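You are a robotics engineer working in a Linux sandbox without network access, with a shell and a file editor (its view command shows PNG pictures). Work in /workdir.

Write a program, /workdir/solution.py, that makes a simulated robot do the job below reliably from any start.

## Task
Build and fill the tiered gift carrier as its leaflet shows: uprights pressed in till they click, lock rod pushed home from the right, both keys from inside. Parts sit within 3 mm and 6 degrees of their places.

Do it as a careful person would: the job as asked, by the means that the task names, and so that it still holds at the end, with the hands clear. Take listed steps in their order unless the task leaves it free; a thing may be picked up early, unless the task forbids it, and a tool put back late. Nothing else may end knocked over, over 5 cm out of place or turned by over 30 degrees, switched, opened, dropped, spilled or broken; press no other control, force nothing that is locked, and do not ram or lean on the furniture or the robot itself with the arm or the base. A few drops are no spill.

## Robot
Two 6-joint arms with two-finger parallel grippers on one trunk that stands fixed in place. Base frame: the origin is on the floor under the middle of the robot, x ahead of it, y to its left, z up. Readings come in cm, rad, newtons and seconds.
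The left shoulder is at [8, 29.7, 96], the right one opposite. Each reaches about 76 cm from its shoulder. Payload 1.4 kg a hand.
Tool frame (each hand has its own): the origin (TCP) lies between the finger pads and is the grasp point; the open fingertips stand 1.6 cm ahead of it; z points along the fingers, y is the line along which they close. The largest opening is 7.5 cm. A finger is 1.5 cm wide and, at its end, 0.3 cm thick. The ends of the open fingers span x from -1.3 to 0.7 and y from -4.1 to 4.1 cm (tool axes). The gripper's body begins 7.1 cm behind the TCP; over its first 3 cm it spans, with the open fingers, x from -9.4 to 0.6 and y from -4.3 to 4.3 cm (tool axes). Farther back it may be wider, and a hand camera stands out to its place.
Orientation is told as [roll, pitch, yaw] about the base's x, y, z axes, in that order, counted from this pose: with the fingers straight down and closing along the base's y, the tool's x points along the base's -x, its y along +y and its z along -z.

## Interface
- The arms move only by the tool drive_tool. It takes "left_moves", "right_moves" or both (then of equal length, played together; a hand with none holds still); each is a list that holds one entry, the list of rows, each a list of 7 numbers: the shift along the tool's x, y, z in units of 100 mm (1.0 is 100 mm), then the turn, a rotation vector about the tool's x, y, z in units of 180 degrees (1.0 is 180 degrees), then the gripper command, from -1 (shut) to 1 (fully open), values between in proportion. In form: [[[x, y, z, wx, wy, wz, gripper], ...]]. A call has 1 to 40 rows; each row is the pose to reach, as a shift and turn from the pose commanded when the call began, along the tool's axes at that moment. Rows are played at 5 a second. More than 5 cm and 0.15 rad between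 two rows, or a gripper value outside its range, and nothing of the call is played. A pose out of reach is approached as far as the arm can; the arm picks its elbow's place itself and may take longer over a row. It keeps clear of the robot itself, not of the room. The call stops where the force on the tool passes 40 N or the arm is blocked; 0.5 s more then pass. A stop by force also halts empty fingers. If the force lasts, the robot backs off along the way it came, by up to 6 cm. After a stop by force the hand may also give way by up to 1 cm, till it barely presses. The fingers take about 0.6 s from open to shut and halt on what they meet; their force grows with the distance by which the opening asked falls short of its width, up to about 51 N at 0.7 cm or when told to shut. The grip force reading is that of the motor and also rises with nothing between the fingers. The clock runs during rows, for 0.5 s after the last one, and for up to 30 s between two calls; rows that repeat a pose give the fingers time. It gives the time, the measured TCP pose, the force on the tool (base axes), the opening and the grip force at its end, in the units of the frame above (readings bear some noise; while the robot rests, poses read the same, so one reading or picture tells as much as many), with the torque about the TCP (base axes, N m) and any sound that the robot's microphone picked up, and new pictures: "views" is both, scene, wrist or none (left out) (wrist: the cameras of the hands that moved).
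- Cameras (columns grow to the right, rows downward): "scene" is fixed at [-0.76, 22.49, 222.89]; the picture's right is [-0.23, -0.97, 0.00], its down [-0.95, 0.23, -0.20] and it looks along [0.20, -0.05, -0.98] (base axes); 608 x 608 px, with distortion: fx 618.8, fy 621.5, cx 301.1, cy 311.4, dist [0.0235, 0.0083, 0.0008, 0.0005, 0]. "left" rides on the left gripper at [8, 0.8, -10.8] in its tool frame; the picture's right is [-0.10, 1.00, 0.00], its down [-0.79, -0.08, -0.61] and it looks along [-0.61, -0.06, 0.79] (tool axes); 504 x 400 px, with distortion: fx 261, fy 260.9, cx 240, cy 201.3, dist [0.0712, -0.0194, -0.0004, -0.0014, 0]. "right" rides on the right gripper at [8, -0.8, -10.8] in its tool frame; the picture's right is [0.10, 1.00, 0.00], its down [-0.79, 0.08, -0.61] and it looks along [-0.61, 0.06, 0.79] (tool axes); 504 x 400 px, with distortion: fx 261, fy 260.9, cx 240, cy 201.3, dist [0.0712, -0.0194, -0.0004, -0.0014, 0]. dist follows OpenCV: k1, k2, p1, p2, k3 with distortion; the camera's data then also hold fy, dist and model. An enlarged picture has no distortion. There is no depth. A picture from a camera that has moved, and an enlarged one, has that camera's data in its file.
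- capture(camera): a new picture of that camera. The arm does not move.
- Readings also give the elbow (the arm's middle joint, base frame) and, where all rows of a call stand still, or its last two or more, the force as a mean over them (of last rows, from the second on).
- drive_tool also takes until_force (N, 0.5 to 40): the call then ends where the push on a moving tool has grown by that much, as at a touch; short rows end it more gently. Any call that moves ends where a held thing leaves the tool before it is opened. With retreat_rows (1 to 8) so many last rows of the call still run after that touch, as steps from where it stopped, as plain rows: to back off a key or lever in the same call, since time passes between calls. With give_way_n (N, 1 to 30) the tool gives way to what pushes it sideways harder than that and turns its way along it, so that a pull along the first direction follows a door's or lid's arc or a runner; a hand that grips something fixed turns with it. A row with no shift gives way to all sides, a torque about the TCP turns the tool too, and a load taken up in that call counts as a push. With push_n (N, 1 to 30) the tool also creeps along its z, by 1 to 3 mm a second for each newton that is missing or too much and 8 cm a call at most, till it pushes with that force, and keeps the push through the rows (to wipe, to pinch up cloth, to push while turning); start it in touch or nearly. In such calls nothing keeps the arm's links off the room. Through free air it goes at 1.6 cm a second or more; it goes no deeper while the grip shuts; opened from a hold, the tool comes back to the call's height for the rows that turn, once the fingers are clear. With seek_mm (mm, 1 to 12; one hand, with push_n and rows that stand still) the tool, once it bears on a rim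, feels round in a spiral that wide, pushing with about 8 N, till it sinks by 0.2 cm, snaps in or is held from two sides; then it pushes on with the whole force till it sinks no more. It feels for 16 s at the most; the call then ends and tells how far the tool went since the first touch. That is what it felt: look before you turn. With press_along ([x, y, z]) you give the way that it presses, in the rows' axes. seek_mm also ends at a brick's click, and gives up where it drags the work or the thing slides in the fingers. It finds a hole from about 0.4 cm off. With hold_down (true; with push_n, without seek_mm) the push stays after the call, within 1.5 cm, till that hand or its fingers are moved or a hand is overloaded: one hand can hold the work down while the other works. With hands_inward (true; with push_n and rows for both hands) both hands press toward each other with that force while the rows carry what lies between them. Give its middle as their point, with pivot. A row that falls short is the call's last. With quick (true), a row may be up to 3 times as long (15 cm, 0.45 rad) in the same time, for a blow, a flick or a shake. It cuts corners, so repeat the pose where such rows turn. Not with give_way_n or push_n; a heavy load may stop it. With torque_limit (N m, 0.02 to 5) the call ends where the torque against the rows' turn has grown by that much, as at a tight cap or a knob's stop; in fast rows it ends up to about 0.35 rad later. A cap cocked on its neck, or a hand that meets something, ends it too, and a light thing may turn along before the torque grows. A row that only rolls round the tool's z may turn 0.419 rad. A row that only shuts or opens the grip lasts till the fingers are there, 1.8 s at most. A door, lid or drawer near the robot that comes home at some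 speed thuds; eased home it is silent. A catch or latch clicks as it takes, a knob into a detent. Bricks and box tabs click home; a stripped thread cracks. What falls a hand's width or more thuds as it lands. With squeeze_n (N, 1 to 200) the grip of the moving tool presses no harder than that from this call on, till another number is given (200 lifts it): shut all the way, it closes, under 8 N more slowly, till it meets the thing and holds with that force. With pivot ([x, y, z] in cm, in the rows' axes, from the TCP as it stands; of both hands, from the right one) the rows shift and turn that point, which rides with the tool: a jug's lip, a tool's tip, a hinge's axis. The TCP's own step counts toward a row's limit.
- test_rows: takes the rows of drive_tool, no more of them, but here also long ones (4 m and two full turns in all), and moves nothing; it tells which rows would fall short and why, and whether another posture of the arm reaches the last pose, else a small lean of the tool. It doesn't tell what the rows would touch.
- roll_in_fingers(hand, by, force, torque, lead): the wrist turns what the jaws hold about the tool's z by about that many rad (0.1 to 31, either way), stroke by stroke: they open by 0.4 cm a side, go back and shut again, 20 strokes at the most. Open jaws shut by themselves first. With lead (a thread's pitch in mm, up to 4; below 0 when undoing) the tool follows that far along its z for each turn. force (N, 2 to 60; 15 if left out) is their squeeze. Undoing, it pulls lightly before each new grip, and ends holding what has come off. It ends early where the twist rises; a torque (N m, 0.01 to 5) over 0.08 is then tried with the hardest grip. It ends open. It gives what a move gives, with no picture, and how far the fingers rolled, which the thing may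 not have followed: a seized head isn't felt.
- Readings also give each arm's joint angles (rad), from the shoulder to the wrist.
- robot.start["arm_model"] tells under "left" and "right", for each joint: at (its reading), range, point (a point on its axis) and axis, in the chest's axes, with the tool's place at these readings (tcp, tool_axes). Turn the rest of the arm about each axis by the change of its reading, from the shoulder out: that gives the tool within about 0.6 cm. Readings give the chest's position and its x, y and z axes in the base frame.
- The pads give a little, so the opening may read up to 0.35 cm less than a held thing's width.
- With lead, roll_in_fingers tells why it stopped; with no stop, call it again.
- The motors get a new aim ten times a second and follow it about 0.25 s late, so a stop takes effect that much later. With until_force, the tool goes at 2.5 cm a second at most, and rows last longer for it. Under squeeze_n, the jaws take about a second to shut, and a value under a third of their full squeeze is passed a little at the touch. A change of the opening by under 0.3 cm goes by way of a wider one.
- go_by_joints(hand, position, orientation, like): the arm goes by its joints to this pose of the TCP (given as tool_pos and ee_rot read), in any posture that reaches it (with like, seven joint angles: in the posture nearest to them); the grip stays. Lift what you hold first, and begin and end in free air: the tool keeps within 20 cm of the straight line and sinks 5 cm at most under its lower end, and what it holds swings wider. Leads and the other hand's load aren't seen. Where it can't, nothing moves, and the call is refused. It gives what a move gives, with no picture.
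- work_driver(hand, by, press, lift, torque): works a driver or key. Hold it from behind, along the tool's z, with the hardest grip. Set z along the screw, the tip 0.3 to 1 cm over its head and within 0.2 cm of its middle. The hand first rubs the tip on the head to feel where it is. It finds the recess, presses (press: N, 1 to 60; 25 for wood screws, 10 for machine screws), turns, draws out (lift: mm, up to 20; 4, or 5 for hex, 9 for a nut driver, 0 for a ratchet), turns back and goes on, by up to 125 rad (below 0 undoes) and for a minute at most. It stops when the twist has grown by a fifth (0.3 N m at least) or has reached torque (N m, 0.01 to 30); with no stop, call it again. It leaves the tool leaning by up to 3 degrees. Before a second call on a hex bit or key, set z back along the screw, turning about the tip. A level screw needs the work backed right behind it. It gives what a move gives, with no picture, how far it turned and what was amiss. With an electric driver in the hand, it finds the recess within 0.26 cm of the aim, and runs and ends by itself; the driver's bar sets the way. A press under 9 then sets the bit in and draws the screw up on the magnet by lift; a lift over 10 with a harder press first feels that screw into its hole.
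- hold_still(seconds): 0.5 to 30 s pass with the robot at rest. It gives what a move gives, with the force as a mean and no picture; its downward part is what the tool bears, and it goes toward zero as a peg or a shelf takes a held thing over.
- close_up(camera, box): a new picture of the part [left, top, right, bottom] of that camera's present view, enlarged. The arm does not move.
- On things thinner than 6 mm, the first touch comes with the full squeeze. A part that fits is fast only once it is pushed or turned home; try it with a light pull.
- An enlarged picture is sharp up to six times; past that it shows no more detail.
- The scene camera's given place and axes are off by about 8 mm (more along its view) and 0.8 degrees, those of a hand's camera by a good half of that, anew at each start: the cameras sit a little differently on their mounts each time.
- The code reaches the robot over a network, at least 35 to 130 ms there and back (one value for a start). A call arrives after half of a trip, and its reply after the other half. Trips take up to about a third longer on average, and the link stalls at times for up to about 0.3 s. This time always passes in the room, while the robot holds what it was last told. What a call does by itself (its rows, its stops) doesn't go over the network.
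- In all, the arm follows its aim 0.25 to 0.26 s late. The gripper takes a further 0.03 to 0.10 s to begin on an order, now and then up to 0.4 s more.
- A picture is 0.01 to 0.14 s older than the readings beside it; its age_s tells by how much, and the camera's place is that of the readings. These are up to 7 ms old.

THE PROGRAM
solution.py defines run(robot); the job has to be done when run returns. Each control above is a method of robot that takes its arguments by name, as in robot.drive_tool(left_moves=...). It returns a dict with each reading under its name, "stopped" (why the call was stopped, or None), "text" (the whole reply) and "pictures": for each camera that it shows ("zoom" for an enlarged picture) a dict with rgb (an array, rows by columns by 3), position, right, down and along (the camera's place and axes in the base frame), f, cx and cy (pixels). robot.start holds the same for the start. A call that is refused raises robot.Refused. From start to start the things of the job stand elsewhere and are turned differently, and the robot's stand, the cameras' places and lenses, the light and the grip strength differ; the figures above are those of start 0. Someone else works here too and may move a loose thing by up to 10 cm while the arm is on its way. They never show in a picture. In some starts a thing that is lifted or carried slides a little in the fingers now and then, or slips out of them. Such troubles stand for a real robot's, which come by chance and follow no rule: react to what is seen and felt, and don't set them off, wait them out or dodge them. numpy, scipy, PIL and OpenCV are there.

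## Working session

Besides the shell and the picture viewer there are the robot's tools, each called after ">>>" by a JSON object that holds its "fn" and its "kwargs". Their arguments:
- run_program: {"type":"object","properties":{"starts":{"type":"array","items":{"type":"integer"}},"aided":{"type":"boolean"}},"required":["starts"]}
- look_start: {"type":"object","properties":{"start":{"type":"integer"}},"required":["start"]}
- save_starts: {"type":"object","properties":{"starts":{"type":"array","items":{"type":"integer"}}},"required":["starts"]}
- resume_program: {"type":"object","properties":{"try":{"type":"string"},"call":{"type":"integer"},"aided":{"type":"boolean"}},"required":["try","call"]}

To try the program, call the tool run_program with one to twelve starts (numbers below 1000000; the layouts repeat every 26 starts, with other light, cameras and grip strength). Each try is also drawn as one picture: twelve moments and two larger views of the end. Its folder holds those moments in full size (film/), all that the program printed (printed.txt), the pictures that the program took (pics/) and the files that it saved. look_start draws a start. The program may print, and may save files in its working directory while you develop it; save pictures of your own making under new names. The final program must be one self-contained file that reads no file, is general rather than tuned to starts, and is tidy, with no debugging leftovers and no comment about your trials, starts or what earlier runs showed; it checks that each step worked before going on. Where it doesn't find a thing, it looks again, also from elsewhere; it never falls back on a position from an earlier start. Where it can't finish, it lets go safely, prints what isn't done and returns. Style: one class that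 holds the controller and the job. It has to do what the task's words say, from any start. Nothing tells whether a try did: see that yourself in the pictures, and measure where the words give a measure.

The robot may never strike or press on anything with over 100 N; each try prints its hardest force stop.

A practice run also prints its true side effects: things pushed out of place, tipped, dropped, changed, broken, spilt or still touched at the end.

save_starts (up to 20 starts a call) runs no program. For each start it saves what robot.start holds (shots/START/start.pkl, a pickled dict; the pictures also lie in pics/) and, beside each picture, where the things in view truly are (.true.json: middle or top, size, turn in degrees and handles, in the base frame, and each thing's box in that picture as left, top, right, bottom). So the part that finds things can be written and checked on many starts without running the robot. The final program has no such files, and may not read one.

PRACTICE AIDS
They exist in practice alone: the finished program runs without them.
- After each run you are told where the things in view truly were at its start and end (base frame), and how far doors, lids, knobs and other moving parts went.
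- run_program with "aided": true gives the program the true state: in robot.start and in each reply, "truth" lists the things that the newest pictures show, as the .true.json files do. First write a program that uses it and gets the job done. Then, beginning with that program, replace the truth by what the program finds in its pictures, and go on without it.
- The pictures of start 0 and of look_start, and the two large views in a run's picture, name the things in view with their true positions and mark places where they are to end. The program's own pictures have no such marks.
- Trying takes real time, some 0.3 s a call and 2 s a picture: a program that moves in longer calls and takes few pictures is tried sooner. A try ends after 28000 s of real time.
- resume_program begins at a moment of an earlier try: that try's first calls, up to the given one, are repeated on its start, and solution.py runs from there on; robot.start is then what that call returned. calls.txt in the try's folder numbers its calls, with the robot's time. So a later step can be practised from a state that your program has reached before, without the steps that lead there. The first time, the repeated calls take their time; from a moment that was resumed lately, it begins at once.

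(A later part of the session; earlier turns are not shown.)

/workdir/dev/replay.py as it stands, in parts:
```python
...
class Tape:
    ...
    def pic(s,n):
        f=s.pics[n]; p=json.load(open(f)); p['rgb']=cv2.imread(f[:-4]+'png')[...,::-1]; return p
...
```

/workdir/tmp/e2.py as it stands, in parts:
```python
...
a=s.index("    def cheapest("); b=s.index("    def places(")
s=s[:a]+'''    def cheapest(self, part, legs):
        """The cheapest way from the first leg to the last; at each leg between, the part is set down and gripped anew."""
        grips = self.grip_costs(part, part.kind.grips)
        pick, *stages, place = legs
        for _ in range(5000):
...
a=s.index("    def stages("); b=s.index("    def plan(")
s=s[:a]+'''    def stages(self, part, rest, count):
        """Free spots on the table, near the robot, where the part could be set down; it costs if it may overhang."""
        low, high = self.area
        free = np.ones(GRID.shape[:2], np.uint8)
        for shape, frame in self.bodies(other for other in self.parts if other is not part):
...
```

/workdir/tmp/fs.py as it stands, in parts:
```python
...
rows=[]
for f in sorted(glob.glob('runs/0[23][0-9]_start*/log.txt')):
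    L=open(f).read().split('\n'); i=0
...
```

>>> {"fn": "run_program", "kwargs": {"starts": [40,42,17,18,19,20,21,22]}}

```text
start 40: the program ran to its end; ended at 1645 s after 906 calls; force stops 0; side effects: none; picture: runs/036_start40/film.png
truly, at the start (base frame, cm): carrier base middle [41.2, 5.0, 75.2], turned -92.0 degrees; round-welled tray middle [37.3, 29.7, 76.2], turned -94.0 degrees; slotted tray middle [40.4, -15.8, 76.2], turned -91.0 degrees; little tea tin middle [28.1, 43.8, 75.3], turned -117.0 degrees; little tea tin middle [41.5, 47.0, 75.3], turned 73.0 degrees; little tea tin middle [53.4, 50.6, 75.3], turned -75.0 degrees; little tea tin middle [53.7, 42.4, 75.3], turned -102.0 degrees; wrapped tea finger middle [34.5, -45.6, 75.1], turned 109.0 degrees; wrapped tea finger middle [50.4, -19.2, 75.1], turned -177.0 degrees; wrapped tea finger middle [50.0, -45.8, 75.1], turned -44.0 degrees; carrier lid middle [52.1, 27.4, 75.7], turned -89.0 degrees; lock rod middle [54.7, -23.9, 74.5], turned -88.0 degrees; carrier handle bar middle [55.2, 3.2, 74.6], turned -84.0 degrees; brass handle key middle [25.7, -25.8, 74.8], turned -110.0 degrees; brass handle key middle [46.2, -33.3, 74.8], turned -24.0 degrees; carrier upright middle [25.5, 16.1, 74.6], turned -88.0 degrees
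truly, at the end (base frame, cm): carrier base middle [41.1, 4.9, 75.2], turned -91.0 degrees; round-welled tray middle [41.1, 4.9, 78.1], turned -92.0 degrees; slotted tray middle [41.1, 4.9, 82.0], turned -91.0 degrees; little tea tin middle [43.8, 8.5, 78.1], turned 130.0 degrees; little tea tin middle [43.6, 1.3, 78.1], turned 26.0 degrees; little tea tin middle [38.7, 8.5, 78.1], turned -98.0 degrees; little tea tin middle [38.5, 1.3, 78.1], turned -172.0 degrees; wrapped tea finger middle [41.0, 4.9, 81.8], turned 89.0 degrees; carrier lid middle [41.1, 4.9, 85.3], turned -91.0 degrees; lock rod middle [41.2, 4.3, 85.8], turned -91.0 degrees; carrier handle bar middle [41.1, 4.8, 91.2], turned -91.0 degrees; brass handle key middle [32.2, -22.9, 75.6], turned -81.0 degrees; brass handle key middle [41.3, 13.4, 92.6], turned 89.0 degrees; carrier upright middle [41.4, 13.6, 84.0], turned -91.0 degrees; carrier upright middle [40.9, -3.8, 84.0], turned 88.0 degrees
Stopped the right key could not be fitted
done 15

start 42: the program ran to its end; ended at 1761 s after 1062 calls; force stops 0; side effects: none; picture: runs/036_start42/film.png
truly, at the start (base frame, cm): carrier base middle [38.9, 5.9, 75.2], turned -89.0 degrees; round-welled tray middle [38.7, 34.4, 76.2], turned -92.0 degrees; slotted tray middle [38.0, -14.5, 76.2], turned -90.0 degrees; little tea tin middle [48.4, 53.9, 75.3], turned 104.0 degrees; little tea tin middle [26.1, 41.7, 75.3], turned -13.0 degrees; little tea tin middle [58.9, 50.5, 75.3], turned -71.0 degrees; little tea tin middle [40.1, 50.0, 75.3], turned -138.0 degrees; wrapped tea finger middle [47.9, -37.8, 75.1], turned -89.0 degrees; wrapped tea finger middle [44.3, -26.0, 75.1], turned 92.0 degrees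; wrapped tea finger middle [29.5, -31.2, 75.1], turned 73.0 degrees; carrier lid middle [54.9, 30.3, 75.7], turned -89.0 degrees; lock rod middle [53.5, -19.7, 74.5], turned -94.0 degrees; carrier handle bar middle [51.3, 8.1, 74.6], turned -86.0 degrees; brass handle key middle [23.7, -14.9, 74.8], turned -82.0 degrees; brass handle key middle [25.5, -21.8, 74.8], turned 109.0 degrees; carrier upright middle [26.6, 21.3, 74.6], turned -90.0 degrees
truly, at the end (base frame, cm): carrier base middle [38.8, 5.8, 75.2], turned -90.0 degrees; round-welled tray middle [38.8, 5.8, 78.1], turned 90.0 degrees; slotted tray middle [38.8, 5.7, 82.0], turned -90.0 degrees; little tea tin middle [36.2, 2.3, 78.1], turned 65.0 degrees; little tea tin middle [41.4, 2.3, 78.1], turned -58.0 degrees; little tea tin middle [41.4, 9.4, 78.1], turned -30.0 degrees; carrier lid middle [38.8, 5.7, 85.3], turned -90.0 degrees; lock rod middle [38.9, 5.2, 85.8], turned -90.0 degrees; carrier handle bar middle [38.8, 5.8, 91.2], turned -90.0 degrees; brass handle key middle [38.8, -2.8, 92.6], turned -88.0 degrees; brass handle key middle [38.8, 14.3, 92.6], turned 90.0 degrees; carrier upright middle [38.8, 14.5, 84.0], turned -90.0 degrees; carrier upright middle [38.8, -2.9, 84.0], turned 90.0 degrees
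done 16

start 17: the program ran to its end; ended at 1383 s after 876 calls; force stops 0; side effects: none; picture: runs/036_start17/film.png
truly, at the start (base frame, cm): carrier base middle [48.9, -2.8, 75.2], turned -91.0 degrees; round-welled tray middle [48.5, 20.6, 76.2], turned -96.0 degrees; slotted tray middle [51.0, -24.6, 76.2], turned -91.0 degrees; little tea tin middle [47.8, 34.7, 75.3], turned 20.0 degrees; little tea tin middle [66.5, 32.4, 75.3], turned -4.0 degrees; little tea tin middle [59.6, 37.3, 75.3], turned -94.0 degrees; little tea tin middle [39.1, 44.0, 75.3], turned 27.0 degrees; wrapped tea finger middle [38.6, -36.4, 75.1], turned 128.0 degrees; wrapped tea finger middle [48.8, -48.4, 75.1], turned -54.0 degrees; wrapped tea finger middle [61.8, -47.4, 75.1], turned -120.0 degrees; carrier lid middle [63.0, 20.5, 75.7], turned -90.0 degrees; lock rod middle [64.6, -29.7, 74.5], turned -99.0 degrees; carrier handle bar middle [64.7, -1.5, 74.6], turned -83.0 degrees; brass handle key middle [49.6, -41.0, 74.8], turned 23.0 degrees; brass handle key middle [46.7, -36.6, 74.8], turned -37.0 degrees; carrier upright middle [34.8, 6.7, 74.6], turned -92.0 degrees
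truly, at the end (base frame, cm): carrier base middle [48.8, -2.9, 75.2], turned -91.0 degrees; round-welled tray middle [48.8, -2.9, 78.1], turned -91.0 degrees; slotted tray middle [48.7, -2.9, 82.0], turned -91.0 degrees; little tea tin middle [51.5, 0.6, 78.1], turned 23.0 degrees; little tea tin middle [46.2, 0.7, 78.1], turned -8.0 degrees; little tea tin middle [46.1, -6.4, 78.1], turned 53.0 degrees; carrier lid middle [48.8, -2.9, 85.3], turned -91.0 degrees; lock rod middle [48.8, -3.5, 85.8], turned -91.0 degrees; carrier handle bar middle [48.8, -2.9, 91.2], turned -91.0 degrees; brass handle key middle [49.0, 5.6, 92.6], turned 88.0 degrees; brass handle key middle [48.7, -11.4, 92.6], turned -92.0 degrees; carrier upright middle [48.6, -11.5, 84.0], turned 88.0 degrees; carrier upright middle [49.0, 5.8, 84.0], turned 89.0 degrees
done 16

start 18: the program ran to its end; ended at 1407 s after 867 calls; force stops 0; side effects: none; picture: runs/036_start18/film.png
truly, at the start (base frame, cm): carrier base middle [39.1, 8.8, 75.2], turned -89.0 degrees; round-welled tray middle [38.0, 32.2, 76.2], turned -90.0 degrees; slotted tray middle [43.8, -14.9, 76.2], turned -71.0 degrees; little tea tin middle [26.9, 32.5, 75.3], turned 72.0 degrees; little tea tin middle [41.2, 50.6, 75.3], turned 149.0 degrees; little tea tin middle [48.7, 47.3, 75.3], turned 170.0 degrees; little tea tin middle [31.7, 44.7, 75.3], turned -24.0 degrees; wrapped tea finger middle [28.0, -36.0, 75.1], turned 77.0 degrees; wrapped tea finger middle [56.1, -35.4, 75.1], turned -168.0 degrees; wrapped tea finger middle [39.6, -40.5, 75.1], turned 152.0 degrees; carrier lid middle [52.7, 31.5, 75.7], turned -93.0 degrees; lock rod middle [57.3, -13.3, 74.5], turned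 -87.0 degrees; carrier handle bar middle [55.6, 10.1, 74.6], turned -89.0 degrees; brass handle key middle [26.5, -24.5, 74.8], turned -117.0 degrees; brass handle key middle [42.6, -28.1, 74.8], turned -40.0 degrees; carrier upright middle [26.0, 17.3, 74.6], turned -94.0 degrees
truly, at the end (base frame, cm): carrier base middle [39.1, 8.9, 75.2], turned -89.0 degrees; round-welled tray middle [39.1, 8.8, 78.1], turned 91.0 degrees; slotted tray middle [39.2, 8.8, 82.0], turned -89.0 degrees; little tea tin middle [41.6, 12.6, 78.1], turned -33.0 degrees; little tea tin middle [41.8, 5.3, 78.1], turned 113.0 degrees; little tea tin middle [36.4, 12.3, 78.1], turned 145.0 degrees; little tea tin middle [36.5, 5.3, 78.1], turned 23.0 degrees; wrapped tea finger middle [39.2, 8.8, 81.8], turned -89.0 degrees; carrier lid middle [39.2, 8.8, 85.3], turned -89.0 degrees; lock rod middle [39.1, 8.2, 85.8], turned -89.0 degrees; carrier handle bar middle [39.0, 8.8, 91.2], turned -89.0 degrees; brass handle key middle [39.2, 0.3, 92.6], turned -88.0 degrees; brass handle key middle [38.9, 17.4, 92.6], turned 91.0 degrees; carrier upright middle [39.0, 17.5, 84.0], turned -90.0 degrees; carrier upright middle [39.2, 0.2, 84.0], turned 91.0 degrees
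done 16

start 19: the program ran to its end; ended at 1507 s after 911 calls; force stops 0; side effects: none; picture: runs/036_start19/film.png
truly, at the start (base frame, cm): carrier base middle [44.0, 9.2, 75.2], turned -83.0 degrees; round-welled tray middle [43.0, 30.5, 76.2], turned -90.0 degrees; slotted tray middle [44.4, -13.7, 76.2], turned 3.0 degrees; little tea tin middle [46.8, 44.5, 75.3], turned -167.0 degrees; little tea tin middle [36.5, 47.2, 75.3], turned -145.0 degrees; little tea tin middle [52.1, 51.7, 75.3], turned 49.0 degrees; little tea tin middle [61.3, 50.6, 75.3], turned 165.0 degrees; wrapped tea finger middle [42.4, -34.3, 75.1], turned 0.0 degrees; wrapped tea finger middle [56.6, -38.9, 75.1], turned -67.0 degrees; wrapped tea finger middle [52.6, -26.4, 75.1], turned 88.0 degrees; carrier lid middle [59.2, 33.0, 75.7], turned -95.0 degrees; lock rod middle [61.4, -17.5, 74.5], turned -93.0 degrees; carrier handle bar middle [59.4, 7.6, 74.6], turned -82.0 degrees; brass handle key middle [34.7, -25.4, 74.8], turned 42.0 degrees; brass handle key middle [42.7, -24.8, 74.8], turned 160.0 degrees; carrier upright middle [31.2, 19.2, 74.6], turned -83.0 degrees
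truly, at the end (base frame, cm): carrier base middle [43.5, 9.5, 75.2], turned -83.0 degrees; round-welled tray middle [43.5, 9.5, 78.1], turned 97.0 degrees; slotted tray middle [43.5, 9.5, 82.0], turned 97.0 degrees; little tea tin middle [45.6, 13.4, 78.1], turned -50.0 degrees; little tea tin middle [46.6, 6.3, 78.1], turned 126.0 degrees; little tea tin middle [40.4, 12.7, 78.1], turned 16.0 degrees; little tea tin middle [41.4, 5.6, 78.1], turned 147.0 degrees; wrapped tea finger middle [42.8, 14.0, 81.8], turned 97.0 degrees; carrier lid middle [43.4, 9.5, 85.3], turned -82.0 degrees; lock rod middle [43.5, 8.9, 85.8], turned -82.0 degrees; carrier handle bar middle [43.5, 9.6, 91.2], turned -83.0 degrees; brass handle key middle [44.5, 1.1, 92.6], turned -80.0 degrees; brass handle key middle [42.3, 18.0, 92.6], turned 96.0 degrees; carrier upright middle [42.4, 18.1, 84.0], turned -84.0 degrees; carrier upright middle [44.6, 0.9, 84.0], turned 97.0 degrees
done 16

start 20: the program ran to its end; ended at 1457 s after 894 calls; force stops 0; side effects: none; picture: runs/036_start20/film.png
truly, at the start (base frame, cm): carrier base middle [41.0, -3.3, 75.2], turned -94.0 degrees; round-welled tray middle [37.2, 23.7, 76.2], turned -93.0 degrees; slotted tray middle [39.8, -25.0, 76.2], turned -91.0 degrees; little tea tin middle [49.8, 34.3, 75.3], turned -11.0 degrees; little tea tin middle [27.0, 44.3, 75.3], turned -51.0 degrees; little tea tin middle [45.2, 45.4, 75.3], turned -106.0 degrees; little tea tin middle [40.3, 38.1, 75.3], turned -120.0 degrees; wrapped tea finger middle [32.7, -46.8, 75.1], turned -25.0 degrees; wrapped tea finger middle [39.0, -38.9, 75.1], turned -95.0 degrees; wrapped tea finger middle [42.7, -46.8, 75.1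], turned 155.0 degrees; carrier lid middle [52.6, 21.1, 75.7], turned -90.0 degrees; lock rod middle [52.5, -31.9, 74.5], turned -73.0 degrees; carrier handle bar middle [54.4, -2.0, 74.6], turned -94.0 degrees; brass handle key middle [25.4, -29.3, 74.8], turned -84.0 degrees; brass handle key middle [25.1, -34.1, 74.8], turned -30.0 degrees; carrier upright middle [26.9, 12.1, 74.6], turned -94.0 degrees
truly, at the end (base frame, cm): carrier base middle [41.1, -3.5, 75.2], turned -94.0 degrees; round-welled tray middle [41.0, -3.4, 78.1], turned -94.0 degrees; slotted tray middle [41.0, -3.5, 82.0], turned -94.0 degrees; little tea tin middle [38.1, -6.9, 78.1], turned -16.0 degrees; little tea tin middle [43.4, -7.1, 78.1], turned -154.0 degrees; little tea tin middle [43.8, -0.1, 78.1], turned 7.0 degrees; carrier lid middle [41.0, -3.5, 85.3], turned -94.0 degrees; lock rod middle [41.0, -4.1, 85.8], turned -94.0 degrees; carrier handle bar middle [41.1, -3.4, 91.2], turned -94.0 degrees; brass handle key middle [41.7, 5.0, 92.6], turned 85.0 degrees; brass handle key middle [40.5, -12.0, 92.6], turned -94.0 degrees; carrier upright middle [41.7, 5.2, 84.0], turned -95.0 degrees; carrier upright middle [40.4, -12.1, 84.0], turned 86.0 degrees
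done 16

start 21: the program ran to its end; ended at 1229 s after 783 calls; force stops 0; side effects: none; picture: runs/036_start21/film.png
truly, at the start (base frame, cm): carrier base middle [55.0, 8.5, 75.2], turned -87.0 degrees; round-welled tray middle [53.5, 31.0, 76.2], turned -87.0 degrees; slotted tray middle [54.8, -14.5, 76.2], turned 116.0 degrees; little tea tin middle [42.8, 32.4, 75.3], turned -12.0 degrees; little tea tin middle [41.5, 40.5, 75.3], turned 139.0 degrees; little tea tin middle [41.6, 50.3, 75.3], turned 14.0 degrees; little tea tin middle [70.5, 54.0, 75.3], turned 175.0 degrees; wrapped tea finger middle [49.1, -29.4, 75.1], turned -108.0 degrees; wrapped tea finger middle [44.5, -38.6, 75.1], turned -45.0 degrees; wrapped tea finger middle [60.2, -37.1, 75.1], turned 172.0 degrees; carrier lid middle [68.4, 31.4, 75.7], turned -93.0 degrees; lock rod middle [68.5, -13.3, 74.5], turned -88.0 degrees; carrier handle bar middle [68.1, 10.2, 74.6], turned -81.0 degrees; brass handle key middle [40.8, -19.8, 74.8], turned 87.0 degrees; brass handle key middle [40.2, -28.9, 74.8], turned -64.0 degrees; carrier upright middle [42.0, 16.7, 74.6], turned -91.0 degrees
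truly, at the end (base frame, cm): carrier base middle [55.0, 8.5, 75.2], turned -87.0 degrees; round-welled tray middle [55.0, 8.6, 78.1], turned -87.0 degrees; slotted tray middle [55.0, 8.6, 82.0], turned 93.0 degrees; little tea tin middle [57.5, 12.3, 78.1], turned -41.0 degrees; little tea tin middle [52.3, 12.0, 78.1], turned 94.0 degrees; little tea tin middle [57.9, 5.1, 78.1], turned -26.0 degrees; carrier lid middle [55.1, 8.5, 85.3], turned -87.0 degrees; lock rod middle [55.0, 7.9, 85.8], turned -87.0 degrees; carrier handle bar middle [68.1, 10.2, 74.6], turned -81.0 degrees; brass handle key middle [40.8, -19.8, 74.8], turned 87.0 degrees; brass handle key middle [40.2, -28.9, 74.8], turned -64.0 degrees; carrier upright middle [54.6, 17.2, 84.0], turned -87.0 degrees; carrier upright middle [55.4, -0.2, 84.0], turned 92.0 degrees
Stopped the handle bar could not be fitted
done 13

start 22: the program ran to its end; ended at 1496 s after 985 calls; force stops 0; side effects: none; picture: runs/036_start22/film.png
truly, at the start (base frame, cm): carrier base middle [43.1, 7.1, 75.2], turned -86.0 degrees; round-welled tray middle [43.1, 33.9, 76.2], turned -92.0 degrees; slotted tray middle [42.5, -14.9, 76.2], turned -94.0 degrees; little tea tin middle [38.4, 56.2, 75.3], turned 122.0 degrees; little tea tin middle [32.0, 43.6, 75.3], turned -85.0 degrees; little tea tin middle [55.6, 55.0, 75.3], turned -19.0 degrees; little tea tin middle [62.1, 47.3, 75.3], turned -81.0 degrees; wrapped tea finger middle [43.8, -43.8, 75.1], turned -96.0 degrees; wrapped tea finger middle [31.0, -35.1, 75.1], turned 17.0 degrees; wrapped tea finger middle [54.9, -19.5, 75.1], turned 5.0 degrees; carrier lid middle [58.6, 30.5, 75.7], turned -80.0 degrees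; lock rod middle [60.6, -17.5, 74.5], turned -90.0 degrees; carrier handle bar middle [60.9, 7.8, 74.6], turned -96.0 degrees; brass handle key middle [31.7, -17.0, 74.8], turned 129.0 degrees; brass handle key middle [42.0, -32.1, 74.8], turned -60.0 degrees; carrier upright middle [30.3, 22.6, 74.6], turned -95.0 degrees
truly, at the end (base frame, cm): carrier base middle [43.1, 6.9, 75.2], turned -87.0 degrees; round-welled tray middle [43.0, 6.9, 78.1], turned 93.0 degrees; slotted tray middle [43.0, 7.0, 82.0], turned -87.0 degrees; little tea tin middle [45.5, 10.6, 78.1], turned 40.0 degrees; little tea tin middle [45.8, 3.5, 78.1], turned -58.0 degrees; little tea tin middle [40.3, 10.3, 78.1], turned -42.0 degrees; wrapped tea finger middle [43.2, 2.4, 81.8], turned -87.0 degrees; carrier lid middle [43.1, 7.0, 85.4], turned -87.0 degrees; lock rod middle [43.0, 6.3, 85.8], turned -87.0 degrees; carrier handle bar middle [43.1, 6.9, 91.2], turned -87.0 degrees; brass handle key middle [43.5, -1.6, 92.6], turned -86.0 degrees; brass handle key middle [42.6, 15.4, 92.6], turned 93.0 degrees; carrier upright middle [42.6, 15.6, 84.0], turned -87.0 degrees; carrier upright middle [43.5, -1.7, 84.0], turned 93.0 degrees
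done 16
```

```bash
cd /workdir; grep -E "^[a-z].*: " runs/036*/log.txt | sed 's/runs\///; s/\/log.txt//' | cut -c1-130 | uniq -c; grep -h -A1 ">choose handle bar" runs/036_start17/log.txt runs/036_start22/log.txt | cut -c1-150;  grep -h "plan (" runs/036_start21/log.txt | cut -c1-150
```

```text
      1 036_start17:right upright: stopped in row 13 (right hand): the held thing left the tool; the commanded pose is now the measured on
      1 036_start17:front right tin: stopped in row 17 (left hand): the held thing left the tool; the commanded pose is now the measured o
      1 036_start19:left key: the arm does not reach
      1 036_start20:lid: stopped in row 14 (left hand): the held thing left the tool; the commanded pose is now the measured one
      1 036_start21:right tea finger: it does not sit in its place
      8 036_start21:handle bar: no hand can take it there
      1 036_start22:right tea finger: stopped in row 18 (right hand): the held thing left the tool; the commanded pose is now the measured
      3 036_start22:middle tea finger: it does not sit in its place
      1 036_start40:lock rod: the jaws have not closed on it as they should
      1 036_start40:right key: stopped in row 16 (right hand): the held thing left the tool; the commanded pose is now the measured one
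      7 036_start40:right key: it has been moved
      1 036_start42:right upright: the way is not free
      1 036_start42:right upright: stopped in row 18 (left hand): the held thing left the tool; the commanded pose is now the measured one
      1 036_start42:right upright: it has slipped from the jaws
      1 036_start42:middle tea finger: it has been moved
      1 036_start42:lid: it has slipped from the jaws
      1 036_start42:lid: stopped in row 8 (left hand): the held thing left the tool; the commanded pose is now the measured one
      1 036_start42:lock rod: stopped in row 9 (right hand): the held thing left the tool; the commanded pose is now the measured one
      1 036_start42:left key: the arm does not reach
 697 1113.6 1527     >choose handle bar 
 697 1113.6 1528     plan ('left', 'cost 5.90', '', 'w', 3.6, 'z', '[0.14 -0.73 -0.67]')
--
 790 1246.3 1706     >choose handle bar 
 790 1246.3 1706     plan ('right', 'cost 1.35', '', 'w', 3.6, 'z', '[0.11 0.73 -0.67]')
  31  125.1  222     plan ('left', 'cost 0.99', '', 'w', 3.6, 'z', '[0.00 0.50 -0.87]')
  65  181.3  291     plan ('right', 'cost 0.93', '', 'w', 3.6, 'z', '[0.00 0.59 -0.81]')
 101  245.3  378     plan ('left', 'cost 1.56', '', 'w', 0.45, 'z', '[0.02 -0.50 -0.87]')
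 158  328.1  497     plan ('left', 'cost 1.12', '', 'w', 4.18, 'z', '[0.35 0.36 -0.87]')
 189  368.5  569     plan ('left', 'cost 1.06', '', 'w', 4.18, 'z', '[0.44 0.24 -0.87]')
 226  421.2  642     plan ('left', 'cost 0.94', '', 'w', 4.18, 'z', '[0.28 0.29 -0.91]')
 259  473.8  714     plan ('left', 'cost 4.39', '', 'w', 4.18, 'z', '[0.78 0.20 -0.59]')
 295  533.6  813     plan ('left', 'cost 0.68', '', 'w', 0.45, 'z', '[0.29 -0.60 -0.74]')
 347  600.4  911     plan ('right', 'cost 3.85', '', 'w', 2.97, 'z', '[0.70 -0.24 -0.67]')
 393  679.3  988     plan ('right', 'cost 7.64', 'staged', 'w', 2.97, 'z', '[0.09 -0.22 -0.97]')
 422  721.5 1029     plan ('left', 'cost 2.44', '', 'w', 2.97, 'z', '[0.03 -0.50 -0.87]')
 479  826.9 1152     plan ('left', 'cost 4.55', '', 'w', 2.97, 'z', '[0.66 -0.11 -0.74]')
 531  903.1 1238     plan ('right', 'cost 2.43', '', 'w', 2.97, 'z', '[0.48 0.47 -0.74]')
 582  996.0 1338     plan ('left', 'cost 0.46', '', 'w', 2.78, 'z', '[0.74 -0.05 -0.67]')
 635 1069.6 1446     plan ('right', 'cost 11.07', 'staged', 'w', 0.58, 'z', '[0.44 0.32 -0.84]')
 667 1120.2 1495     plan ('right', 'cost 0.50', '', 'w', 1.45, 'z', '[0.40 0.54 -0.74]')
```

View /workdir/runs/036_start21/film.png

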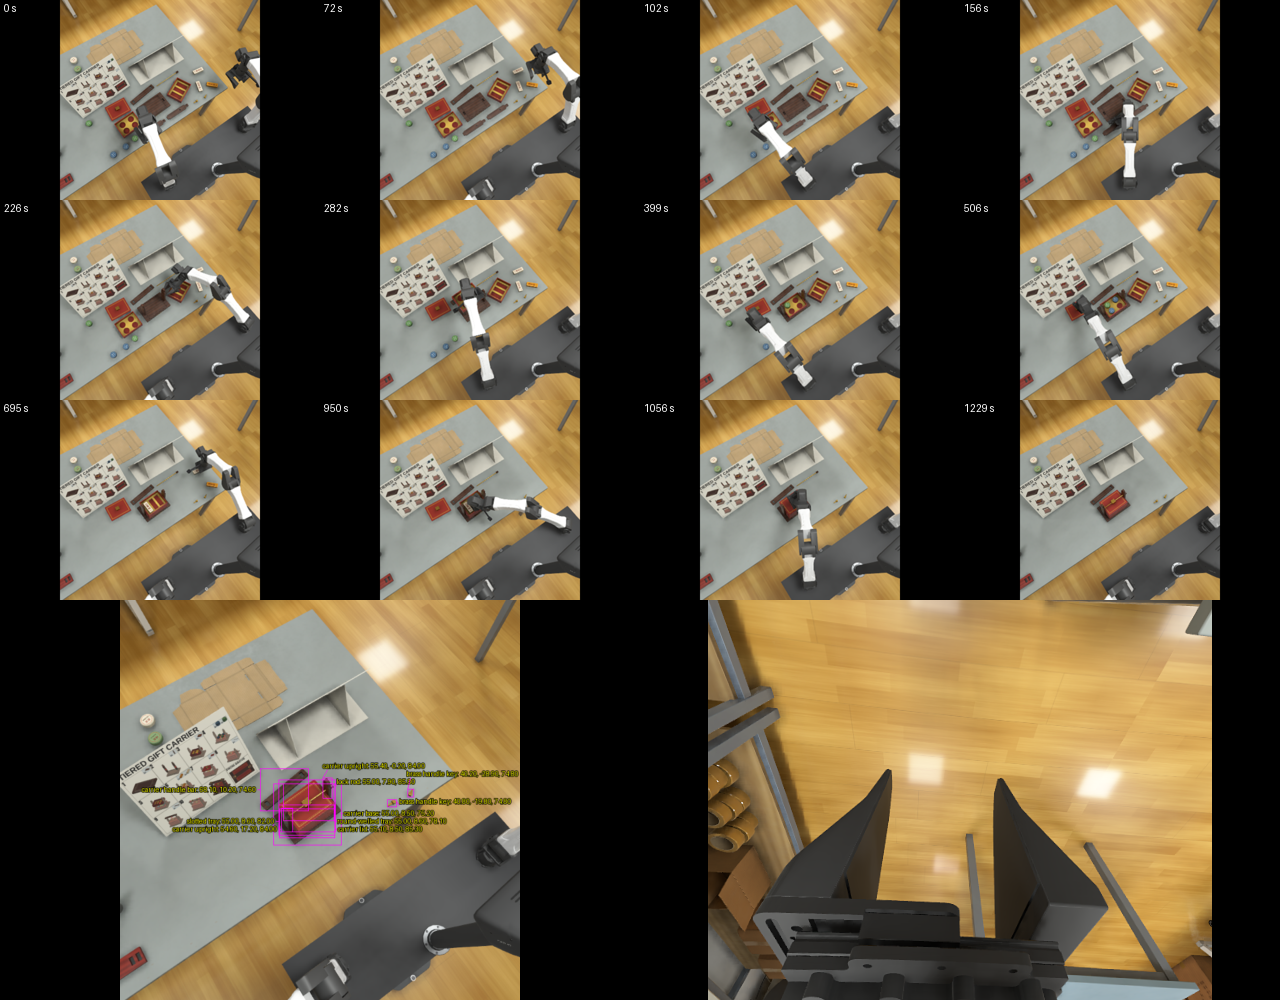

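```bash
cd /workdir && cat tmp/v.py; cat dev/lib.py | cut -c1-200 | head -50; grep -n "see left" runs/029_start63/log.txt | awk '$2>225 && $2<300' | cut -c1-150 | head -30; grep -n -A40 "right key: stopped" runs/036_start40/log.txt | grep -E "see|>" | cut -c1-170 | head -24
```

```text
# v.py out.jpg height run:n[r] ... : montage of overlays (r = raw picture)
exec(open('/workdir/dev/replay.py').read()); import sys
h=int(sys.argv[1]); ims=[]; tapes={}
for a in sys.argv[2:]:
    run,n=a.split(':')
    if n.endswith('r'):
        t=tapes.setdefault(run,None) or Tape(run); tapes[run]=t; im=(255*(t.pic(int(n[:-1]))['rgb'][...,::-1]/255.)**0.7).astype(np.uint8)
    else: im=cv2.imread('/workdir/runs/%s/v%04d.jpg'%(run,int(n)))
    ims.append(cv2.resize(im,(int(im.shape[1]*h/im.shape[0]),h),interpolation=cv2.INTER_CUBIC))
rows=[np.hstack(ims[k:k+3]) for k in range(0,len(ims),3)]; W=max(r.shape[1] for r in rows)
cv2.imwrite('/workdir/tmp/a.jpg',np.vstack([np.pad(r,((0,0),(0,W-r.shape[1]),(0,0))) for r in rows]))
import glob,pickle,time,os
for _f in sorted(glob.glob('/workdir/src/[a-e]_*.py')): exec(compile(open(_f).read(),_f,'exec'))
np.set_printoptions(precision=3,suppress=True,linewidth=170)
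def load(pat): return pickle.load(open(sorted(glob.glob(pat))[0],'rb'))
def draw(view,bodies,others=(),col=(0,255,0),im=None,s=1,res=True):
    if im is None:
        im=(255*(view.rgb[...,::-1]/255.)**0.7).astype(np.uint8)
        im=cv2.resize(im,None,fx=s,fy=s,interpolation=cv2.INTER_CUBIC) if s!=1 else im.copy()
    e=visible_edges(view,bodies,others) if bodies else None
    if e is None or len(e.owner)==0: return im
    st,tr=edge_steps(view,e,1.5)
    for u,a,b in zip(e.pixels,st,tr):
        c=col if (not res or (abs(a)<1.5 and b>0.5)) else (0,0,255)
        cv2.circle(im,tuple(np.round(((u+0.5)*s-0.5)*16).astype(int)),12,c,-1,cv2.LINE_AA,4)
    return im
def mont(ims,cols,out='/workdir/tmp/a.png',scale=1):
    H=max(i.shape[0] for i in ims); W=max(i.shape[1] for i in ims)
    rows=(len(ims)+cols-1)//cols; M=np.zeros((rows*H,cols*W,3),np.uint8)
    for k,i in enumerate(ims): M[k//cols*H:k//cols*H+i.shape[0],k%cols*W:k%cols*W+i.shape[1]]=i
    if scale!=1: M=cv2.resize(M,None,fx=scale,fy=scale,interpolation=cv2.INTER_AREA)
    cv2.imwrite(out,M)
def from_truth(t):
    x,y,z=t['centre']; a=t['yaw']*DEG; n=t['name']; z0=t['foot_top_z'][0]
    k={'carrier base':'base','round-welled tray':'round','slotted tray':'slotted','little tea tin':'tin','wrapped tea finger':'finger','carrier lid':'lid','lock rod':'rod','carrier handle bar':'bar','
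    if k is None: return None
    F=flat(x,y,z0,a)
    if k=='rod': F=flat(x,y,z,a)@pose((0,0,0),turn(-Y*1.35*DEG))@pose((8.75,0,0))
    if k=='key': F=F@pose((-0.45,0,0))
    if k=='upright': F=flat(x,y,z,a)@pose((0,0,0),turn(Y*math.pi/2))@pose((0,0,-8.15))
    return k,F
def tool_pose(r,h): return pose(r[h+'_tool_pos'],Rotation.from_euler('xyz',r[h+'_ee_rot']).as_matrix()@np.diag([-1.,1,-1]))
def hand_bodies(S,T,op): return [(S['jaw1'],T@pose(Y*op/2)),(S['jaw0'],T@pose(-Y*op/2)),(S['palm'],T)]
def view_of(p): return make_view(p,camera_frame(p))
def raw(run):
    out=[]; f=open(sorted(glob.glob('/workdir/runs/%s/raw.pkl'%run) or glob.glob('/workdir/runs/%s*/raw.pkl'%run))[0],'rb')
    try:
        while True: out.append(pickle.load(f))
    except EOFError: return out
def scatter(x,y,c=None,size=230,title=''):
    im=np.full((size,size,3),255,np.uint8); mx,my=np.abs(x).max()*1.05+1e-9,np.abs(y).max()*1.05+1e-9
    cv2.line(im,(size//2,0),(size//2,size),(200,200,200)); cv2.line(im,(0,size//2),(size,size//2),(200,200,200)); cv2.rectangle(im,(0,0),(size-1,size-1),(0,0,0))
    for k,(a,b) in enumerate(zip(x,y)): cv2.circle(im,(int(size/2*(1+a/mx)),int(size/2*(1-b/my))),2,(0,0,255) if c is not None and c[k] else (160,0,0),-1)
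    cv2.putText(im,'%s x%.3g y%.3g'%(title,mx,my),(3,12),0,0.4,(0,0,0)); return im
423: 227  375.2  425         see left f420 0.2s tin:0.90/123(0.9)
431: 231  379.5  428       see left f366 0.1s tin:0.93/123(1.3)
457: 245  408.9  454         see left f266 0.2s tin:0.79/90(2.8) lid:0.87/136(3.6)
462: 247  413.0  457         see left f266 0.8s base:0.95/28(1.6) tin:0.83/99(1.5) tin:0.85/76(1.6) lid:0.88/172(1.8) bar:0.61/80(1.9)
463: 247  413.0  458         see left f266 0.1s tin:0.75/55(0.1)
473: 251  427.2  471         see left f266 0.3s tin:0.96/117(1.6) tin:0.77/58(2.0) lid:0.98/61(2.6)
474: 252  427.2  472         see left f458 0.3s tin:0.95/122(0.5) tin:0.94/67(0.4)
476: 254  429.1  473         see left f409 0.2s tin:0.95/123(0.6) tin:0.85/48(0.8)
487: 261  436.1  478       see left f367 0.3s tin:0.95/123(0.3) tin:0.84/101(0.5)
491: 264  444.8  486       see left f364 1.3s upright:0.85/106(2.1) round:0.97/229(2.1) tin:0.98/106(2.0) tin:0.59/99(1.9) tin:0.91/123(0.1) slotted:0
496: 267  446.2  489           see left f266 0.1s upright:0.72/160(0.3) round:0.98/283(0.4) tin:0.95/106(0.4) tin:0.87/77(0.5) tin:0.93/120(0.1) slott
503: 270  447.8  494           see left f266 1.3s upright:0.82/97(0.4) round:0.92/302(0.3) tin:0.91/105(0.3) tin:0.82/71(0.8) tin:0.90/120(0.1) slotte
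515: 277  453.0  501         see left f266 1.3s base:0.96/5(0.5) upright:0.83/77(0.6) round:0.90/293(0.5) tin:0.88/105(0.5) tin:0.83/71(0.5) tin:0.87/
526: 282  463.2  508         see left f415 0.5s base:0.99/62(1.8) upright:0.74/35(1.8) round:0.92/370(1.8) tin:0.95/53(1.7) tin:0.98/100(1.9) rod:0.93
527: 282  463.2  508         see left f415 0.1s tin:0.99/101(0.3)
543: 288  481.4  525         see left f266 0.4s base:0.81/21(1.6) tin:0.22/99(2.3) lid:0.98/162(2.4) rod:1.00/40(2.4) bar:0.33/143(2.1)
544: 288  481.4  526         see left f266 0.3s base:0.90/21(7.3) tin:0.23/101(11.1) lid:0.73/172(10.6) rod:1.00/41(10.0) bar:0.74/143(10.1)
1428- 807 1376.5 1896   >recover
1430- 808 1377.5 1897     >overview
1431- 808 1377.5 1897       >park left
1432- 808 1377.5 1897       >park right
1433- 808 1377.5 1897         >travel right [6.00 -54.99 100.00]
1435- 812 1388.1 1903       see scene f1381 0.3s base:0.95/214(0.0) upright:0.69/39(0.0) upright:0.83/39(0.0) round:0.81/88(0.1) slotted:0.72/41(0.1) lid:0.94/351(0.0) ba
1436- 813 1388.1 1905       see scene f1381 0.5s base:0.95/215(0.0) upright:0.71/39(0.0) upright:0.84/39(0.0) round:0.84/88(0.0) slotted:0.73/41(0.0) lid:0.94/351(0.0) ba
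1437- 816 1388.1 1908       see scene f1520 0.1s base:0.97/65(0.0) upright:0.70/43(0.0) round:0.79/25(0.1) slotted:0.78/14(0.0) lid:0.95/77(0.0) bar:0.92/51(0.0)
1438- 816 1388.1 1908       see scene f1465 0.3s base:0.96/240(0.0) upright:0.73/41(0.0) upright:0.79/41(0.0) round:0.85/94(0.0) slotted:0.74/44(0.0) lid:0.97/372(0.0) ba
1439- 816 1388.1 1909       see scene f1414 0.2s base:0.97/102(0.0) upright:0.77/40(0.0) round:0.83/35(0.0) slotted:0.76/13(0.0) lid:0.98/176(0.0) bar:0.95/100(0.0) key:0
1440- 816 1388.1 1914       see scene f1465 0.1s key:0.68/34(0.2)
1441- 816 1388.1 1914     >search_table
1442- 816 1388.1 1914   >attempt right key
1443- 816 1388.1 1914     >choose right key 
1445- 816 1388.1 1914     >take key
1446- 816 1388.1 1914       >reach_for key
1447- 816 1388.1 1914         >park right
1448- 816 1388.1 1914         >travel left [31.59 -17.64 79.26] 
1451- 822 1413.6 1927         see left f266 0.3s key:0.31/30(0.0)
1452- 822 1413.6 1927         see left f266 0.1s key:0.31/30(0.0)
1457- 822 1413.6 1930   >recover
1458- 822 1413.6 1930     >overview
1459- 822 1413.6 1930       >park left
1460- 822 1413.6 1930         >travel left [6.00 55.01 100.00]
```

```bash
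cd /workdir && export OMP_NUM_THREADS=1; cat > tmp/g1.py <<'E'
exec(open('/workdir/dev/replay.py').read())
import re
ims=[]
for run in ['036_start17','036_start18','036_start19','036_start20','036_start22','036_start42']:
    L=open('/workdir/runs/%s/log.txt'%run).read().split('\n'); t=Tape(run); row=[]
    for want,k in (('tin',0),('finger',0),('finger',-1)):
        i=[i for i,l in enumerate(L) if '>reach_for '+want in l][k]
        ns=sorted({int(l.split()[0]) for l in L[i:i+16] if ' see ' in l})
        im=t.pic(ns[1])['rgb'][...,::-1]; row.append(cv2.resize(im,(300,238),interpolation=cv2.INTER_AREA))
    ims.append(np.vstack(row))
cv2.imwrite('/workdir/tmp/a.jpg',np.hstack(ims[:5]))
t=Tape('029_start63'); t2=Tape('036_start40')
cv2.imwrite('/workdir/tmp/b.jpg',np.hstack([t.pic(247)['rgb'],t.pic(288)['rgb'],t2.pic(822)['rgb']])[...,::-1])
E
python3 tmp/g1.py
```

```text
(no output)
```

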